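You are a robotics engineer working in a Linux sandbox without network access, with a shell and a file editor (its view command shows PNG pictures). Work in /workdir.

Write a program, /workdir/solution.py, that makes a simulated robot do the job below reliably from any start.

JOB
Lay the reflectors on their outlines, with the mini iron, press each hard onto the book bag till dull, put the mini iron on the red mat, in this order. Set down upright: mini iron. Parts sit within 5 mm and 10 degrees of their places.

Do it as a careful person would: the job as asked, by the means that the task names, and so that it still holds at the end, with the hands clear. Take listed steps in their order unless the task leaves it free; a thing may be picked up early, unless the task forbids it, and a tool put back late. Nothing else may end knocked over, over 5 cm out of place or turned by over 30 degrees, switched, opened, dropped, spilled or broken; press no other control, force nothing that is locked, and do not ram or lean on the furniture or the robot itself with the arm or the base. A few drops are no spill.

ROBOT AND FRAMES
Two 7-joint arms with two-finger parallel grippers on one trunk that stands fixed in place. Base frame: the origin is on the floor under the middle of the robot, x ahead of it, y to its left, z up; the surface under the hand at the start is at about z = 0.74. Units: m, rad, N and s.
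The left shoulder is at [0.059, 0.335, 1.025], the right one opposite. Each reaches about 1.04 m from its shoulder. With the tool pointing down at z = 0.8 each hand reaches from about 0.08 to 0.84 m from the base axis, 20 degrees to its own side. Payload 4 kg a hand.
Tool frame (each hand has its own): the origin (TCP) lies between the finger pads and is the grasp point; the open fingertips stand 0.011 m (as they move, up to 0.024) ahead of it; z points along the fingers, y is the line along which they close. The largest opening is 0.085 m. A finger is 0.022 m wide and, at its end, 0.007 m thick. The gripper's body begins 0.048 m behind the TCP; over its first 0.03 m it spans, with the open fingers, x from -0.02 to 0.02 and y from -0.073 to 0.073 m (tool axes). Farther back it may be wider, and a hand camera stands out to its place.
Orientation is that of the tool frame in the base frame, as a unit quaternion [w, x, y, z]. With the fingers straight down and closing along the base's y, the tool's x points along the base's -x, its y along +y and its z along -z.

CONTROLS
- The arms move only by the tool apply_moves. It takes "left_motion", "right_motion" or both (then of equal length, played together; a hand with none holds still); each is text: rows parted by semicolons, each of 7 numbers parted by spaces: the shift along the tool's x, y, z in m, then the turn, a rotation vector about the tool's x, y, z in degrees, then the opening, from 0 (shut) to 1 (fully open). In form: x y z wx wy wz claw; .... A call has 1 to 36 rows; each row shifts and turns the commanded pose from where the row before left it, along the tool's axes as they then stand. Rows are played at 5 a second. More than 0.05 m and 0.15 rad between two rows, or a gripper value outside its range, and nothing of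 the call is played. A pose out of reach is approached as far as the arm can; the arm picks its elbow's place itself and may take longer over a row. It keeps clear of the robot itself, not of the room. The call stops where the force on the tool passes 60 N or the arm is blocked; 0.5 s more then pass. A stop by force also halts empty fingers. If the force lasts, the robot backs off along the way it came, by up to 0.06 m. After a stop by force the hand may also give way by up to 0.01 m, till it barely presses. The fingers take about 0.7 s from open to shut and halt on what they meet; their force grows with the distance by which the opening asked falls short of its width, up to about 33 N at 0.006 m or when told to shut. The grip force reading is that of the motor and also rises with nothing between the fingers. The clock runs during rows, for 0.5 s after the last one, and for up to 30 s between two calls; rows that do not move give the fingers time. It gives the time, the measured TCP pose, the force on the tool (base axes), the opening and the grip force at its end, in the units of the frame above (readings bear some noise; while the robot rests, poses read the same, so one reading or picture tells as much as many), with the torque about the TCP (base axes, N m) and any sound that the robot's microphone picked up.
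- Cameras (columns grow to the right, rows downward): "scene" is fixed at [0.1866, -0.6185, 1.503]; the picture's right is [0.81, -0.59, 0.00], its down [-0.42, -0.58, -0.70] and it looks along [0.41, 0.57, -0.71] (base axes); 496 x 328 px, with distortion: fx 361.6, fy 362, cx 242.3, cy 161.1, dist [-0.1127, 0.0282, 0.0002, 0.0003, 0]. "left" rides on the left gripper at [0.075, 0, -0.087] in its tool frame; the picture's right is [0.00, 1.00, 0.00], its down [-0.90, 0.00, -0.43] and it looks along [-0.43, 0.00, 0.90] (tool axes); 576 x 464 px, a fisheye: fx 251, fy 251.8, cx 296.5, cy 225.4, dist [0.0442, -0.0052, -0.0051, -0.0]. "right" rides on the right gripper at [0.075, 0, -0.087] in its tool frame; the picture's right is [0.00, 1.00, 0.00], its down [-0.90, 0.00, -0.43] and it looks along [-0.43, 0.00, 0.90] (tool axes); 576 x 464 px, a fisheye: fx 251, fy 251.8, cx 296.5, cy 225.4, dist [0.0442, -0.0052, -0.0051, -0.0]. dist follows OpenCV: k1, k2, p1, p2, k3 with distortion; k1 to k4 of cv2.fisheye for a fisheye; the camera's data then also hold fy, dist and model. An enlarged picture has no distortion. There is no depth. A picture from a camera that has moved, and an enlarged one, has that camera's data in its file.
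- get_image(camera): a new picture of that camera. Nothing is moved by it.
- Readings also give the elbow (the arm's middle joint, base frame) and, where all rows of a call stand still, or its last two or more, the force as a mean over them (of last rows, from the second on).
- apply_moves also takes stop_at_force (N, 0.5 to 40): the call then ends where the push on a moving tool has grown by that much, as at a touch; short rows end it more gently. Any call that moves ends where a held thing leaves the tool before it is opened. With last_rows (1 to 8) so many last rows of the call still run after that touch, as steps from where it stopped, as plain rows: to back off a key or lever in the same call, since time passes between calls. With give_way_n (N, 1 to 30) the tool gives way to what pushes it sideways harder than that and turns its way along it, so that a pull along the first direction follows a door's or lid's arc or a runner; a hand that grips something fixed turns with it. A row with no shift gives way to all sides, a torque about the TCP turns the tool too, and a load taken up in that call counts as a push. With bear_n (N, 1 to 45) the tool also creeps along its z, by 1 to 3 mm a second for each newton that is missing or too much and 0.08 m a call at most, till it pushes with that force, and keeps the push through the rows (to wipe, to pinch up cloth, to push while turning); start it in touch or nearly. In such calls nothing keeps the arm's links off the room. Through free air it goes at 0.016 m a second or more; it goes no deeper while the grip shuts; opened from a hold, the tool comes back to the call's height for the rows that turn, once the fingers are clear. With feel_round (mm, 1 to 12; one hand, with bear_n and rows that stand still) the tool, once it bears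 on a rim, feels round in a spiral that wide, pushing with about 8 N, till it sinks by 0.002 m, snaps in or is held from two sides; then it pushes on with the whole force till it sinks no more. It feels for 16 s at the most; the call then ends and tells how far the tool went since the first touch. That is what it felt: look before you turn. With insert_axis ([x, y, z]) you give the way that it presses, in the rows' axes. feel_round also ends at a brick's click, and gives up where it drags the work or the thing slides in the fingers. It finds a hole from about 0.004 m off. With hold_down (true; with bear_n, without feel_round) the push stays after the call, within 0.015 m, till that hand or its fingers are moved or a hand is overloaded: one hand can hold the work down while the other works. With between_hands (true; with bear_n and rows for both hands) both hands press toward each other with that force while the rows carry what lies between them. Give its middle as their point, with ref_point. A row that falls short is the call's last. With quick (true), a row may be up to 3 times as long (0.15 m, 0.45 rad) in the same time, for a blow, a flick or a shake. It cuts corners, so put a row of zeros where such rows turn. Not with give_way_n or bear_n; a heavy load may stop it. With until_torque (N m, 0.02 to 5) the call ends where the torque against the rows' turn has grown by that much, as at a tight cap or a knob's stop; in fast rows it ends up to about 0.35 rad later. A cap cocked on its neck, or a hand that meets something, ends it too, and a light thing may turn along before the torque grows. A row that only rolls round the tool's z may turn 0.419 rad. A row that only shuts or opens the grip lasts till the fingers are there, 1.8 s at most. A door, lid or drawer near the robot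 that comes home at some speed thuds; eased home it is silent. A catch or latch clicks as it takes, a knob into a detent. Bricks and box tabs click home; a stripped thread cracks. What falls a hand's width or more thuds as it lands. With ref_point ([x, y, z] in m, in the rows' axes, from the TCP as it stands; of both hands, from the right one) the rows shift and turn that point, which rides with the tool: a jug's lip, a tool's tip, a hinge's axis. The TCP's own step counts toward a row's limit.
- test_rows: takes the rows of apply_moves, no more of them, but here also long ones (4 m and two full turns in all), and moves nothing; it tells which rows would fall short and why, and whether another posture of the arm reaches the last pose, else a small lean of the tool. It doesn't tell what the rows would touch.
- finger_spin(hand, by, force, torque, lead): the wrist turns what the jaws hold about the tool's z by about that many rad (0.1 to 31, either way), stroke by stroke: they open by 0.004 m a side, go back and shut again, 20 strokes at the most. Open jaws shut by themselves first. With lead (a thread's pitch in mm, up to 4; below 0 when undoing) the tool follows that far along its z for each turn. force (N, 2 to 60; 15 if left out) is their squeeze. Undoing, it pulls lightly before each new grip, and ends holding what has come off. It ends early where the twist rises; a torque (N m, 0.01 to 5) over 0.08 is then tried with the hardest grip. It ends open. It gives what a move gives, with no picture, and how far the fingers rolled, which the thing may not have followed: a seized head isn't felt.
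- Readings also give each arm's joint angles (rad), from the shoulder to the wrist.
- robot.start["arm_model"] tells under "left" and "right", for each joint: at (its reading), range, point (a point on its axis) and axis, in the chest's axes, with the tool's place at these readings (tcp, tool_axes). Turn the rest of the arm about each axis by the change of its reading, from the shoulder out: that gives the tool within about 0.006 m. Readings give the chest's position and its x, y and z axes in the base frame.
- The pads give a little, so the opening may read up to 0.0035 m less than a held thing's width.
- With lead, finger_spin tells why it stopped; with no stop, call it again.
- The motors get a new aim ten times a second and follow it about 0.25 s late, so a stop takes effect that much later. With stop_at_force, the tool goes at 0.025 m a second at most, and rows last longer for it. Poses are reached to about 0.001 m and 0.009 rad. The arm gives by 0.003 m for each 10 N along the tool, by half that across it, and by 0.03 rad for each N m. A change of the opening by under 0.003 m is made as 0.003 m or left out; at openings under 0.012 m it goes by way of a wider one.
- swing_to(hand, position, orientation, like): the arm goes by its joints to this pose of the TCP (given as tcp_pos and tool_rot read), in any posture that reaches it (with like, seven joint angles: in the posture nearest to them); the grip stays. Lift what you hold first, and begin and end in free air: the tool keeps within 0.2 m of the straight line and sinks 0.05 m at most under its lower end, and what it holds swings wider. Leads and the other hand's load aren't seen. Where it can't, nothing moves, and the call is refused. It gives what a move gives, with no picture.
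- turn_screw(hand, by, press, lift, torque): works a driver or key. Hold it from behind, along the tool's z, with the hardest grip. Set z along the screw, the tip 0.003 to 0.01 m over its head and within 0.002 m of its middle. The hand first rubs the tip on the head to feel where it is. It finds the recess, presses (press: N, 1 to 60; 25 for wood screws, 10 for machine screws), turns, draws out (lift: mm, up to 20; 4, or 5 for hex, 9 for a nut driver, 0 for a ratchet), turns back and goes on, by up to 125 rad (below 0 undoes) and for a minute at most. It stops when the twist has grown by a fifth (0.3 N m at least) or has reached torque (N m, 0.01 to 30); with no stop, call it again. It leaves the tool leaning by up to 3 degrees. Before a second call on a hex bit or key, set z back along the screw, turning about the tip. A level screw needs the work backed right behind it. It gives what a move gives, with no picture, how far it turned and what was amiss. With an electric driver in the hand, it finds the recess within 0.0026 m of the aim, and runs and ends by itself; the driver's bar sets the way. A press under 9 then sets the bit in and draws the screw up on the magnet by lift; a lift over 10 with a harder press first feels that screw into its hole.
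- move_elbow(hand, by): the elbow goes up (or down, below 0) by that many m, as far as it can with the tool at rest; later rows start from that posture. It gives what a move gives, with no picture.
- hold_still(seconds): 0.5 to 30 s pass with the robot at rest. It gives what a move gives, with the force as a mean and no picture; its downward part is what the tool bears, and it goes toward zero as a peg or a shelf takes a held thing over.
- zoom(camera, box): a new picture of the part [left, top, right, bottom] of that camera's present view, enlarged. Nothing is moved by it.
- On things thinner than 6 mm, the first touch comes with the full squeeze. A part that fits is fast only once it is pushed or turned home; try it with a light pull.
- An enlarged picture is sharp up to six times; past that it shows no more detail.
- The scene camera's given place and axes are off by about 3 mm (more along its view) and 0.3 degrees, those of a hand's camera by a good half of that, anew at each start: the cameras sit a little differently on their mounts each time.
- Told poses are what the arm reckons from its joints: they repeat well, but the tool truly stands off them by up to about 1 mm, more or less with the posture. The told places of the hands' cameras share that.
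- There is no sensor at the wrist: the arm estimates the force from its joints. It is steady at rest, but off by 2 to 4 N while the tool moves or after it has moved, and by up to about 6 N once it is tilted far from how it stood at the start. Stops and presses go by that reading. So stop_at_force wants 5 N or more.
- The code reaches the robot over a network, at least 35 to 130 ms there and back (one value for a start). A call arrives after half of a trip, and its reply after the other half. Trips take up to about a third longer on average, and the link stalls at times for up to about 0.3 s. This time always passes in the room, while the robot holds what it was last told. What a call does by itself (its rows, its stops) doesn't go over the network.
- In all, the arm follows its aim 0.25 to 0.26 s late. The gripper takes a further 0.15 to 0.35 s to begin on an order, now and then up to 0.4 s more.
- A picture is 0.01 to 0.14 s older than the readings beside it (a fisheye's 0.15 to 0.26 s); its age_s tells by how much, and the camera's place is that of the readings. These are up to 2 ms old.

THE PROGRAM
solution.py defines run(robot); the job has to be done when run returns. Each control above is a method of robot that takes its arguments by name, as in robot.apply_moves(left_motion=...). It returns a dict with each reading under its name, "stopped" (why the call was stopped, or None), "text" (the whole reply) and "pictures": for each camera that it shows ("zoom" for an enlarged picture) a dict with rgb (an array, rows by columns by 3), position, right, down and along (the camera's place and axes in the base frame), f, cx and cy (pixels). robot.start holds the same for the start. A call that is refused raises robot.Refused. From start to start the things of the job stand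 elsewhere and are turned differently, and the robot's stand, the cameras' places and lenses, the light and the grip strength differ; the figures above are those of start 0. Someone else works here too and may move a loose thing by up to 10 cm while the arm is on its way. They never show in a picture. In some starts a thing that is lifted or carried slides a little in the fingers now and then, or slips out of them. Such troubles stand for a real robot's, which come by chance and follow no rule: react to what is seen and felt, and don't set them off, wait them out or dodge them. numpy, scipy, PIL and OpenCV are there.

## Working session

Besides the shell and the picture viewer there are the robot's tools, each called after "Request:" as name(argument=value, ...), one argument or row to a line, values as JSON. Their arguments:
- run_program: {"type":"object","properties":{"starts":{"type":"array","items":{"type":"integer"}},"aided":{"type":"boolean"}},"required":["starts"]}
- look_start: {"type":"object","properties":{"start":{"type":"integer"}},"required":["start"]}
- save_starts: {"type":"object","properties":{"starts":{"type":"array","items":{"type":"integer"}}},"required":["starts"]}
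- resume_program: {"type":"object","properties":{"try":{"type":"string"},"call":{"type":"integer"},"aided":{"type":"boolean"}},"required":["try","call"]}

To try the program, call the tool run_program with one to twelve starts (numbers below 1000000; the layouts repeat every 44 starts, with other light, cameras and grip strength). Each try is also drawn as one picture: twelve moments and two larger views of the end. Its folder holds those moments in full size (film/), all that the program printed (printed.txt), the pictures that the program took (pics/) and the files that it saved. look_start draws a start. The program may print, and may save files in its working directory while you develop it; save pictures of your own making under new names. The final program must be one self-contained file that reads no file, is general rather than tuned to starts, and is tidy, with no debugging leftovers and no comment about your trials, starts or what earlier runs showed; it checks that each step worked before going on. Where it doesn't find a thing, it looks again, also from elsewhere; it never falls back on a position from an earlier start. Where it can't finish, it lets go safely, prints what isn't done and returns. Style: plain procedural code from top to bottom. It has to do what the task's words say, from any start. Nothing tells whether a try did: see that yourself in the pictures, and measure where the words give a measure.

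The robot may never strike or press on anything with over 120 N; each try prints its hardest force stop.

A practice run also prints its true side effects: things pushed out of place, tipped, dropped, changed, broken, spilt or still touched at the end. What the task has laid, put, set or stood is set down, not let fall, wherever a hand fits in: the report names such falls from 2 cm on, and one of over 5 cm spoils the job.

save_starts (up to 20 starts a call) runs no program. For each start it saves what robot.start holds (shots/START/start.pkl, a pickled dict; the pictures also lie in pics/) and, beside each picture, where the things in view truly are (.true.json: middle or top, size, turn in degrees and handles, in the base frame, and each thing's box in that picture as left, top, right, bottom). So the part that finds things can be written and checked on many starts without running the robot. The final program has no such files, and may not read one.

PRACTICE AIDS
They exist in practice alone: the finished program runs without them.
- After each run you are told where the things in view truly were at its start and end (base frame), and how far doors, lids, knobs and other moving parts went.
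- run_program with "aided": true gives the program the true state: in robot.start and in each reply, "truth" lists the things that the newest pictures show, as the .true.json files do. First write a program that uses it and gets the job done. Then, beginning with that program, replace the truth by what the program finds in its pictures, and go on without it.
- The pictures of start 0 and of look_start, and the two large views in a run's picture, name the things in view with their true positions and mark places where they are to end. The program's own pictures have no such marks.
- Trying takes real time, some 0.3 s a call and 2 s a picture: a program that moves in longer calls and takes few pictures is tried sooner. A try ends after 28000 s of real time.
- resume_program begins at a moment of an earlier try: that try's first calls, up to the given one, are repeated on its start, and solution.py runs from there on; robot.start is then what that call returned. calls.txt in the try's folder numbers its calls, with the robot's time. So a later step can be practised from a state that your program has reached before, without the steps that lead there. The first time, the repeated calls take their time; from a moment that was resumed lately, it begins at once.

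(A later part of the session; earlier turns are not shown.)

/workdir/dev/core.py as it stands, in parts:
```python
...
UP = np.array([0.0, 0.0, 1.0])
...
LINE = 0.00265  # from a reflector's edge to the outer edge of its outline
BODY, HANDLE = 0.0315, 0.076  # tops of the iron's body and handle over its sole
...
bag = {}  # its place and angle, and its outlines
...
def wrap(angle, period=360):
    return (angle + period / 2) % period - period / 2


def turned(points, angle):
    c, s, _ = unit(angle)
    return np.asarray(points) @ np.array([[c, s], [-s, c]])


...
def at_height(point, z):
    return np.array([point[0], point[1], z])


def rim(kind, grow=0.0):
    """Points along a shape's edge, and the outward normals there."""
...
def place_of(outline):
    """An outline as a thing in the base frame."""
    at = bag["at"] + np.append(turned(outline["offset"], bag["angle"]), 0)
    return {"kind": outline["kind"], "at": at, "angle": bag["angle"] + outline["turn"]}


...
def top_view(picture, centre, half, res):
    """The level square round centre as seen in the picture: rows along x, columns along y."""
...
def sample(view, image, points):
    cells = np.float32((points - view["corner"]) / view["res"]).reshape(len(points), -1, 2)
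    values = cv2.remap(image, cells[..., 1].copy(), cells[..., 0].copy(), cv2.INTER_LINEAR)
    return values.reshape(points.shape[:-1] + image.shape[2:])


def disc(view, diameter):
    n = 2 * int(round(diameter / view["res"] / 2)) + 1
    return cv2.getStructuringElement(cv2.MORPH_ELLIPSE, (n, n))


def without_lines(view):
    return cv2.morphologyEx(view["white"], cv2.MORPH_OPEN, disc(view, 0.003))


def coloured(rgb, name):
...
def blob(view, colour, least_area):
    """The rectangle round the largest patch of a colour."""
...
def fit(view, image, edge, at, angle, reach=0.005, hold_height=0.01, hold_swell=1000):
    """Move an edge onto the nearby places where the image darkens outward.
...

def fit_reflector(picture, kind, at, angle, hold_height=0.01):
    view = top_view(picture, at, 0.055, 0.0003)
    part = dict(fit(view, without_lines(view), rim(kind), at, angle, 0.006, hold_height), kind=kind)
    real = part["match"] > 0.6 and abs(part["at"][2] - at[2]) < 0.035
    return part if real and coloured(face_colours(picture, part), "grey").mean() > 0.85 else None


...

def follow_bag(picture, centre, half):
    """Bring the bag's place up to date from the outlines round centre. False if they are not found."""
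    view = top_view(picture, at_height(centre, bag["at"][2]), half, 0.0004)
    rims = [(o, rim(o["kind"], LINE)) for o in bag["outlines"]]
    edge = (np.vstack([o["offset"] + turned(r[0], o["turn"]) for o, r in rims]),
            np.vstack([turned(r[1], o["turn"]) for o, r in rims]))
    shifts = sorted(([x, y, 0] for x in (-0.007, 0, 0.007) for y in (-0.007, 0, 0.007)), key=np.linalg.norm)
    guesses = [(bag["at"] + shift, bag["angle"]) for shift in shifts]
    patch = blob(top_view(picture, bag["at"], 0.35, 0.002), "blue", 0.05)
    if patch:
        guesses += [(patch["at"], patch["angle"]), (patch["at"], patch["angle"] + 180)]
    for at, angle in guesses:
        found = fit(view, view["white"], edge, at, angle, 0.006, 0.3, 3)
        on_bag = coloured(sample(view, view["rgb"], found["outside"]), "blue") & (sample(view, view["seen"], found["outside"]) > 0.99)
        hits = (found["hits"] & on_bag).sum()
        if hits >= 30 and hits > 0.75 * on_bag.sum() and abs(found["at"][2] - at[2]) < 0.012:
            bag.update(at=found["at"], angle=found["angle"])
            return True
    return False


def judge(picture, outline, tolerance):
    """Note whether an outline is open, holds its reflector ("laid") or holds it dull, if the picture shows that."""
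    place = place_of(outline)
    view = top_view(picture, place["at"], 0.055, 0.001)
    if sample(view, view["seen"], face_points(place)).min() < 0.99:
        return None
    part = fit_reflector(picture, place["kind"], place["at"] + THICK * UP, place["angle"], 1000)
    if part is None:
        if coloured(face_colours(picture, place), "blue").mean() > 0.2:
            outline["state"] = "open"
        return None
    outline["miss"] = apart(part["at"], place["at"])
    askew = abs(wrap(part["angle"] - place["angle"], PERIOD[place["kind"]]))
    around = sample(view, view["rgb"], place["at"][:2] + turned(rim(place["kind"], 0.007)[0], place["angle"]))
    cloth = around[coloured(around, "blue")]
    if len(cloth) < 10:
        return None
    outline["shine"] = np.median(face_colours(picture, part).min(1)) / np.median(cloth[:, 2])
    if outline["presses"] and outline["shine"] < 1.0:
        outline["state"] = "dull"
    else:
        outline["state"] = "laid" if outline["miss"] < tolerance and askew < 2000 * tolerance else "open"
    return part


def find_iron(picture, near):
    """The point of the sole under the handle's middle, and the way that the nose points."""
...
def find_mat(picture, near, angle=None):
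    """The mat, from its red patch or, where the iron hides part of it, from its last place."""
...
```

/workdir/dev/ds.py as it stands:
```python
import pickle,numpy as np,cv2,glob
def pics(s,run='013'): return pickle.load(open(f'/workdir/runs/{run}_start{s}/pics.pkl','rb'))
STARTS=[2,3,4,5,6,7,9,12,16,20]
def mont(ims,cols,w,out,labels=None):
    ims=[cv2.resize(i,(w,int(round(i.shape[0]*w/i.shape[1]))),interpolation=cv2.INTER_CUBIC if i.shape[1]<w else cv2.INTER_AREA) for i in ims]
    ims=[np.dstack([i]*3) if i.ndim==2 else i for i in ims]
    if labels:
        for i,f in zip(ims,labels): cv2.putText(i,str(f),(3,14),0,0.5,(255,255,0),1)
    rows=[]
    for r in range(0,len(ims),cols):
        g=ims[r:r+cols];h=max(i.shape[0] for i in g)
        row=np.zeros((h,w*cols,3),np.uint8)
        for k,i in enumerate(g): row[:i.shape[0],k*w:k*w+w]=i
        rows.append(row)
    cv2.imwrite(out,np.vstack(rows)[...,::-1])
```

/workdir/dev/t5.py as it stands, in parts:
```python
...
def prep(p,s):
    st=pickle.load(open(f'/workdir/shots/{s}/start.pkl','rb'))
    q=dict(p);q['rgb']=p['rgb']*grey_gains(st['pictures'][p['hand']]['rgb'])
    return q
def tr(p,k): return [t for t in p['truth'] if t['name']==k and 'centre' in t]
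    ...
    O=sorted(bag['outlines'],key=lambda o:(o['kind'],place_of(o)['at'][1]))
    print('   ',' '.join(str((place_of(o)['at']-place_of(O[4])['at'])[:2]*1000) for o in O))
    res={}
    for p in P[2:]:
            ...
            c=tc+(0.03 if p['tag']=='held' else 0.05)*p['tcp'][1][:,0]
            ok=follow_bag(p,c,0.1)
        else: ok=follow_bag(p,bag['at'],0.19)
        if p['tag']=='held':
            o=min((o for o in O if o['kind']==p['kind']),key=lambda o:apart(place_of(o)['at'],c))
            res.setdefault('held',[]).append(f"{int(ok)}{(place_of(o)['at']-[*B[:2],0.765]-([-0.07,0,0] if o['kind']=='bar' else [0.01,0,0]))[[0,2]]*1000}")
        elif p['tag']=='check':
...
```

View /workdir/runs/013_start2/film.png

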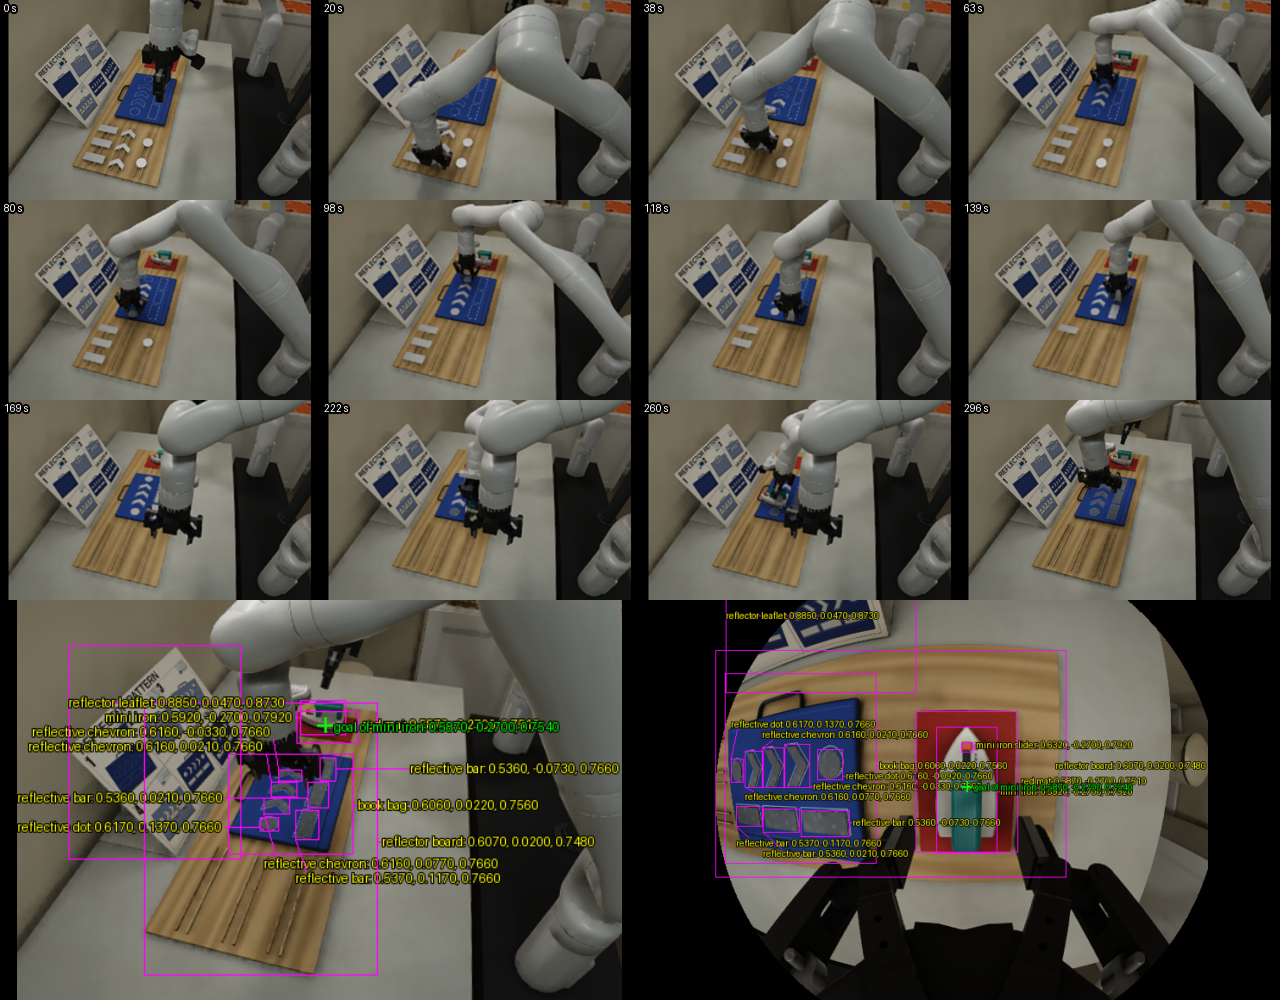

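```bash
cd /workdir/dev; python - <<'E'
s=open('core.py').read()
i=s.index('def follow_bag');j=s.index('def judge')
s=s[:i]+'''def bag_view(picture, centre, half, held=None):
    """A top view of the bag, in which what a held reflector hides counts as unseen."""
    view = top_view(picture, at_height(centre, bag["at"][2]), half, 0.0004)
    if held:
        eye = view["eye"]
        edge = held["at"][:2] + turned(rim(held["kind"], 0.005)[0], held["angle"])
        shade = eye[:2] + (edge - eye[:2]) * (eye[2] - view["z"]) / (eye[2] - held["at"][2])
        cv2.fillPoly(view["seen"], [np.int32((shade - view["corner"])[:, ::-1] / view["res"])], 0)
    return view


def blue_at(view, points):
    return coloured(sample(view, view["rgb"], points), "blue") & (sample(view, view["seen"], points) > 0.99)


def follow_bag(picture, view):
    """Bring the bag's place up to date from the outlines in view. False if they are not found."""
    not_blue = np.minimum(view["rgb"][..., 0] / view["rgb"][..., 2], 0.75)
    image = cv2.morphologyEx(not_blue, cv2.MORPH_CLOSE, disc(view, 0.007))  # joins reflectors to their outlines
    rims = [(o, rim(o["kind"], LINE)) for o in bag["outlines"]]
    edge = (np.vstack([o["offset"] + turned(r[0], o["turn"]) for o, r in rims]),
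            np.vstack([turned(r[1], o["turn"]) for o, r in rims]))
    shifts = sorted(([x, y, 0] for x in (-0.007, 0, 0.007) for y in (-0.007, 0, 0.007)), key=np.linalg.norm)
    guesses = [(bag["at"] + shift, bag["angle"]) for shift in shifts]
    patch = blob(top_view(picture, bag["at"], 0.35, 0.002), "blue", 0.05)
    if patch:
        guesses += [(patch["at"], patch["angle"]), (patch["at"], patch["angle"] + 180)]
    for at, angle in guesses:
        found = fit(view, image, edge, at, angle, 0.006, 0.3, 10)
        on_bag = blue_at(view, found["outside"])
        hits = (found["hits"] & on_bag).sum()
        if hits >= 30 and hits > 0.7 * on_bag.sum() and abs(found["at"][2] - at[2]) < 0.012:
            bag.update(at=found["at"], angle=found["angle"])
            return True
    return False


'''+s[j:]
s=s.replace('''def fit_reflector(picture, kind, at, angle, hold_height=0.01):
    view = top_view(picture, at, 0.055, 0.0003)
    part = dict(fit(view, without_lines(view), rim(kind), at, angle, 0.006, hold_height), kind=kind)
    real = part["match"] > 0.6 and abs(part["at"][2] - at[2]) < 0.035
''','''def fit_reflector(picture, kind, at, angle, hold_height=0.01, hold_swell=1000, least_match=0.6):
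    view = top_view(picture, at, 0.055, 0.0003)
    part = dict(fit(view, without_lines(view), rim(kind), at, angle, 0.006, hold_height, hold_swell), kind=kind)
    if kind == "dot":
        part["angle"] = bag["angle"]
    real = part["match"] > least_match and abs(part["at"][2] - at[2]) < 0.035
''')
s=s.replace('place["angle"], 1000)','place["angle"], 1000, 1, 0.35)')
open('core.py','w').write(s)
t=open('t5.py').read()
t=t.replace("ok=follow_bag(p,c,0.1)","""held=None
            if p['tag']=='held':
                t=max(tr(p,'reflective '+p['kind']),key=lambda t:t['centre'][2]);held=fit_reflector(p,p['kind'],np.array(t['centre']),t['yaw']+(90 if p['kind']=='bar' else 0))
            ok=follow_bag(p,bag_view(p,c,0.1,held))""").replace("follow_bag(p,bag['at'],0.19)","follow_bag(p,bag_view(p,bag['at'],0.19))").replace("[-0.07,0,0]","[-0.067,0,0]").replace("[0.01,0,0]","[0.013,0,0]")
t=t.replace("""    print('   ',' '.join(str((place_of(o)['at']-place_of(O[4])['at'])[:2]*1000) for o in O))\n""","")
open('t5.py','w').write(t)
E
python t5.py
cat > t6.py <<'E'
from t5 import *
for s in STARTS:
    P=[prep(p,s) for p in pics(s) if p['tag'].startswith('iron')];out=[]
    for p in P:
        I=tr(p,'mini iron')[0];h=np.array([*I['handles'][0][:2],I['foot_top_z'][0]]);M=np.array([*tr(p,'red mat')[0]['centre'][:2],0.754])
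        f=find_iron(p,h+[0.01,0.01,0.005]);m=find_mat(p,M+[0.004,0.003,0.002],2)
        out.append(f"{(f['at']-h)*1000} {wrap(f['angle']):.1f}" if f else 'none')
        if p['tag']=='iron held':
            v=top_view(p,h+BODY*UP,0.1,0.0005);b=fit(v,v['white'],rim('iron'),h,0,0.008,3);out.append(f"body {(b['at']-h-BODY*UP)*1000} {b['angle']:.1f} {b['match']:.2f}")
        out.append(f"mat {(m['at']-M)*1000} {wrap(m['angle'],180):.1f} {m['match']:.2f} |" if m else 'mat none |')
    print(s,*out)
E
python t6.py
```

```text
2 True 8 [-16.3   1.2   0.4] 1.0
    held 1[0.7 1.7] 1[0.5 1.3] 1[0.2 1. ] 1[0.7 1.1] 1[0.6 0.7] 0[0.7 1.3] 0[0.3 1.2] 0[0.6 0.9]
    check 1[-3.4 -0. ]1.68 1[-2.8 -0.1]1.67 1[-3.3 -0.1]1.57 1[-2.   0.4]1.64 1[-3.   0.8]1.40 1[-2.   0.3]1.82 1[-3.1 -2.2]1.77 1[-2.4  0.4]1.73
    press 0l??llll? 1??llll?d 1?????o?d 1??d?lo?d 1?d?oold? 1???ll?dd 1???l?ddd 1????dddd
    dull 1[-2.5  5.1]0.69 1[-3.2 -2.1]0.71 1[-2.4  3.1]0.67 1[-3.  -0.3]0.70 1[-2.8 -0.6]0.69 1[-4.1  0.2]0.70 1[-3.3  0.8]0.67 1[-2.9  0.4]0.67
3 True 8 [-16.6   3.1   2.3] 1.0
    held 1[-0.3  1.8] 1[-0.3  1.7] 1[-0.1  2. ] 1[-0.5  1.7] 1[-1.1  3.3] 0[-1.7  5.2] 0[-0.6  3. ] 0[-0.6  3. ]
    check 1[-3.1  0.9]1.58 1[-3.  -0.8]1.55 1[-3.1 -0.1]1.69 1[-3.6 -0.3]1.56 1[-2.8 -0. ]1.38 1[-3.  -1.9]1.65 1[-3.5 -2.5]1.67 1[-4.7 -3.2]1.66
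    press 1o??llll? 1??llll?d 1?????l?d 1??d?ll?d 1?d?llld? 0???ll?dd 1???l?ddd 1????dddd
    dull 1[-4.6  5.4]0.72 1[-3.7 -2.6]0.73 1[0.6 0.1]0.68 1[-3.6 -0. ]0.73 1[-3.2 -0.8]0.72 1[-4.5  0.5]0.72 1[-3.  0.]0.70 1[ 0.  -0.2]0.70
4 True 8 [-13.6   2.6   2.5] 0.9
    held 1[2.  2.8] 1[2.6 3.7] 1[ 1.2 -1.6] 1[1.7 2.3] 0[2.4 2.7] 0[ 0.1 -1.2] 0[2.4 2.8] 0[2.2 3.3]
    check 1[-3.2 -0.1]1.64 1[-3.4  1.3]1.72 1[-3.   0.4]1.45 1[-3.   0.9]1.58 1[-2.5  0.7]1.43 1[-2.6 -0.5]1.81 1[-3.3 -1.7]1.78 1[-2.9 -1.8]1.80
    press 1o??loo?? 1??looo?o 1?o?o?o?o 1??o?oo?o 1?o?oooo? 1o??oo?oo 1?o?o?ooo 1??o?oooo
    dull 1 open 1 open 1 open 1 open 1 open 1 open 1 open 1 open
5 True 8 [-16.5   2.    0. ] 0.8
    held 1[1.1 1.3] 1[0.6 2.1] 1[0.1 1.7] 1[0.2 1.4] 1[0.5 1.9] 0[1.  1.8] 0[-0.3  1.6] 0[-0.3  1.1]
    check 1[-2.6  0.6]1.71 1[-3.4 -0. ]1.63 1[-2.9 -1.1]1.64 1[-2.8 -0.6]1.59 1[-3.4 -0.2]1.59 1[-3.1 -1.9]1.76 1[-3.4 -1.8]1.75 1[-3.6 -2.5]1.72
    press 1o??llll? 1??olll?d 0?????l?d 1??d?lo?d 1?d?lold? 1???ll?dd 1???l?ddd 1????dddd
    dull 1[-3.3 -2.6]0.68 1[-3.4 -1.5]0.70 1[-3.2 -2. ]0.68 1[-3.  -0.7]0.70 1[-3.8  0.8]0.69 1[-4.3  0.4]0.70 1[-2.9 -0. ]0.67 1[-3.  -0.8]0.68
6 True 8 [-18.    2.4   0.2] 0.9
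    held 1[-1.1  0.9] 1[-1.1  0.7] 1[-1.4  1.2] 1[-0.7  0.7] 1[-0.1  0.1] 0[-0.2 -0.3] 0[-1.   0.1] 0[-1.3  0.3]
    check 1[-2.5 -1. ]1.62 1[-3.  -0.2]1.58 1[-3.3 -0.2]1.58 1[-3.  -0.4]1.59 1[-3.1  0.8]1.59 1[-3.3 -1.9]1.75 1[-3.2 -2.1]1.72 1[-3.7 -1.9]1.72
    press 1o??llll? 1??llll?d 1???????d 1??d?ll?d 1?d?llld? 1???ll?dd 1???l?ddd 1????dddd
    dull 1[-3.7 -1.9]0.71 1[-3.4 -2.2]0.73 1[-3.3 -2.6]0.68 1[-3.3 -0.3]0.73 1[-3.  -0.5]0.71 1[-2.9 -1.2]0.71 1[-3.  1.]0.69 1[-3.3 -0.7]0.70
7 True 8 [-16.9   1.7   2.7] 0.7
    held 1[-0.3  2.8] 1[-0.3  3. ] 1[0.3 2.9] 1[0.1 2.8] 1[-1.3  1.6] 0[-1.9 -0.9] 0[-0.2  3. ] 0[-0.1  2.5]
    check 1[-3.  -0.1]1.71 1[-8.   0.2]1.86 1[-1.9  0.9]1.85 1[-2.6 -0.2]1.66 1[-3.  -1.7]1.49 1[-2.4 -0.1]1.85 1[-2.3 -1.8]1.84 1[-2.4 -1.5]1.83
    press 0???ooooo
9 True 8 [-18.6   1.4   1.1] 0.8
    held 1[-0.   1.9] 1[-0.   1.4] 1[0.3 1.8] 1[0.1 1.3] 1[0.3 1.7] 0[-0.2  1.1] 0[-0.1  1.7] 0[-1.3  1. ]
    check 1[-3.1 -0.1]1.64 1[-3.4 -0. ]1.64 1[-3.6  0. ]1.60 1[-3.3 -0.4]1.65 1[-3.4  0.3]1.66 1[-3.7 -0.6]1.77 1[-2.7 -1.7]1.76 1[-3.7 -1.2]1.70
    press 1???????? 1??llll?d 1???????d 1??d?ll?d 1?d?lold? 1???ll?dd 1???l?ddd 1????dddd
    dull 1[-3.6 -1.2]0.71 1[-2.8 -1.7]0.72 1[-3.5 -3. ]0.71 1[-3.5 -0. ]0.72 1[-3.5 -0.1]0.72 1[-3. -1.]0.72 1[-3.3  0.4]0.69 1[-3.5 -0.5]0.69
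12 True 8 [-17.9  -0.3   0.7] 0.7
    held 1[-1.4  0.8] 1[-1.4  0.3] 1[-1.6  1.2] 1[-1.5  1.2] 1[-1.7  0.7] 0[-1.8 -0.1] 0[-1.5  1.3] 0[-1.6  0.9]
    check 1[-3.2 -0. ]1.68 1[-2.6 -0.2]1.51 1[-2.9 -0.3]1.49 1[-2.8  0.1]1.57 1[-3.1  0.8]1.52 1[-2.4 -1.8]1.65 1[-2.8 -1.4]1.72 1[-3.  -1.9]1.61
    press 1???????? 1??llll?d 1?????l?d 1??d?lo?d 1?d?llld? 1???l??dd 1???l?ddd 1????dd?d
    dull 1[-3.  -1.6]1.30 1[-3.1 -1.9]0.70 1[-2.7 -1.4]0.65 1[-3.1 -0.6]0.69 1[-2.8 -0.6]0.67 1[-4.   0.3]0.70 1[-3.2  0.7]0.66 1[-3.1  0.1]0.65
16 True 8 [-15.5   1.6   0. ] 0.8
    held 1[ 0.2 -0.3] 1[ 0.6 -0.8] 1[ 1.  -1.2] 1[ 0.  -1.3] 1[2.1 1. ] 1[1.7 1.3] 0[1.8 1.3] 0[ 1.1 -0.8] 0[ 0.9 -0.3]
    check 1[-3.2 -0.2]1.69 1[-3.8  0.3]1.83 1[-3.2  0.1]1.79 1[-2.9 -0.2]1.57 1[-2.2  0.3]1.62 1[-2.8 -1.9]1.63 1[-3.8 -1.6]1.62
    press 1o??lllo? 1??llll?d 1?????l?d 1??d?ll?d 1?d?ollo? 1???ll?od 1???l?dod 1????ddod
    dull 1[-3.7 -0.9]0.75 1[-3.  -1.4]0.74 1[-2.5  0.5]0.71 1[-3.3 -0.1]0.75 1[-3.7  0.3]0.75 1[-3.6  0.2]0.76 1 open 1[-3.2 -0.4]0.73
20 True 8 [-15.9   0.2   0. ] 1.2
    held 1[ 1.3 -0.3] 1[ 0.7 -0.6] 1[ 0.7 -0.2] 1[ 0.8 -0.7] 1[1.  0.1] 0[1.1 0.6] 0[1.  0.2] 0[0.4 0.7]
    check 1[-2.9  0. ]1.64 1[-3.4  0.2]1.74 1[-3.9  0.1]1.45 1[-3.  -0.9]1.56 1[-2.4  0.1]1.40 1[-3.3  0.6]1.63 1[-3.1  0.3]1.59 1[-3.3  0.4]1.60
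    press 1l??olll? 1??llll?d 1?????l?d 1??d?ll?d 1?d?llld? 1???ll?dd 1???l?ddd 1????dddd
    dull 1[-3.6 -0.8]0.71 1[-3.5  0.1]0.74 1[-3.2  0.9]0.70 1[-3.8  0.1]0.72 1[-3.5  0.1]0.72 1[-3.4  0.2]0.73 1[-2.3 -0. ]0.70 1[-3.2 -1. ]0.71
2 [1.5 1.  6.3] -0.0 mat [ 2.4  1.3 -3.9] -0.0 1.00 | [2.8 1.5 2.8] -0.1 mat [ 1.9  1.5 -1.6] -0.2 0.86 | none body [3.2 1.5 0.5] -0.4 0.57 mat [ 1.5  2.1 -2.9] -0.1 0.71 |
3 [0.1 2.  7. ] 0.0 mat [-0.1  2.4  0.9] 0.1 1.00 | [0.5 1.5 5. ] 0.1 mat [-1.3  1.5  2. ] -0.0 0.87 | none body [2.3 2.2 0.8] 0.3 0.63 mat [-0.4  2.3  0.6] 0.0 0.70 |
4 [-2.8 -0.5  1. ] 0.2 mat [-2.8 -0.2 -9.4] 0.2 1.00 | [-2.  -1.1 -2. ] 0.1 mat [-3.9 -0.9 -6.6] 0.1 0.82 | none body [-1.9 -1.4 -0.8] 0.4 0.64 mat [-3.1 -0.2 -8.3] 0.0 0.72 |
5 [ 0.5 -1.   4.9] -0.1 mat [-0.2 -1.5 -3.8] -0.2 1.00 | [ 1.8 -0.5  2.9] -0.1 mat [-0.9 -1.2 -1.2] -0.2 0.85 | none body [ 2.1 -0.7  0.2] -0.0 0.57 mat [-0.2 -0.3 -3.2] -0.1 0.72 |
6 [1.9 1.  2. ] -0.1 mat [ 2.   0.9 -3.9] -0.1 1.00 | [3.1 1.5 0.7] -0.1 mat [ 1.9  1.5 -2.4] -0.2 0.86 | none body [ 3.7  0.9 -0.5] 0.3 0.68 mat [ 1.8  1.8 -4.1] -0.2 0.70 |
7 [-0.7  1.5  2. ] 0.1 mat [-0.9  2.2 -7.9] 0.1 1.00 | [ 0.7  2.1 -0.4] 0.1 mat [-2.  2. -5.] 0.1 0.81 | none body [ 0.6  2.3 -0.9] 0.1 0.68 mat [-1.6  2.2 -6.7] -0.1 0.74 |
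9 [-2.3 -0.5 -0.8] 0.0 mat [-2.2 -0.5 -7.1] -0.0 1.00 | [-1.  -1.1 -2.3] -0.1 mat [-2.5 -0.9 -5.9] -0.2 0.82 | none body [-0.4 -0.3 -1.7] -0.0 0.68 mat [-2.6 -0.8 -6.7] -0.1 0.71 |
12 [-0.6 -1.   2.3] 0.3 mat [-1.9 -1.3 -8.7] 0.2 1.00 | [ 0.2 -1.  -2. ] 0.2 mat [-2.5 -1.2 -6.6] 0.1 0.80 | none body [-0.  -0.4 -1.3] 0.6 0.68 mat [-1.9 -0.4 -8.7] 0.1 0.72 |
16 [-0.1 -1.   3.2] -0.0 mat [-0.  -1.  -4.3] -0.1 1.00 | [ 0.2 -1.5  1.1] -0.1 mat [-1.3 -1.6 -2.8] -0.2 0.86 | none body [ 0.6 -2.3  0.7] 0.8 0.64 mat [-0.3 -1.3 -3.8] -0.2 0.71 |
20 [-0.2 -0.5  1.5] -0.1 mat [-1.5 -0.6 -4.8] -0.1 1.00 | [ 1.2 -1.  -0.5] 0.0 mat [-1.3 -1.4 -3.5] -0.0 0.83 | none body [-0.1 -0.7 -0.7] 0.4 0.67 mat [-1.  -0.6 -4.8] -0.1 0.71 |
```

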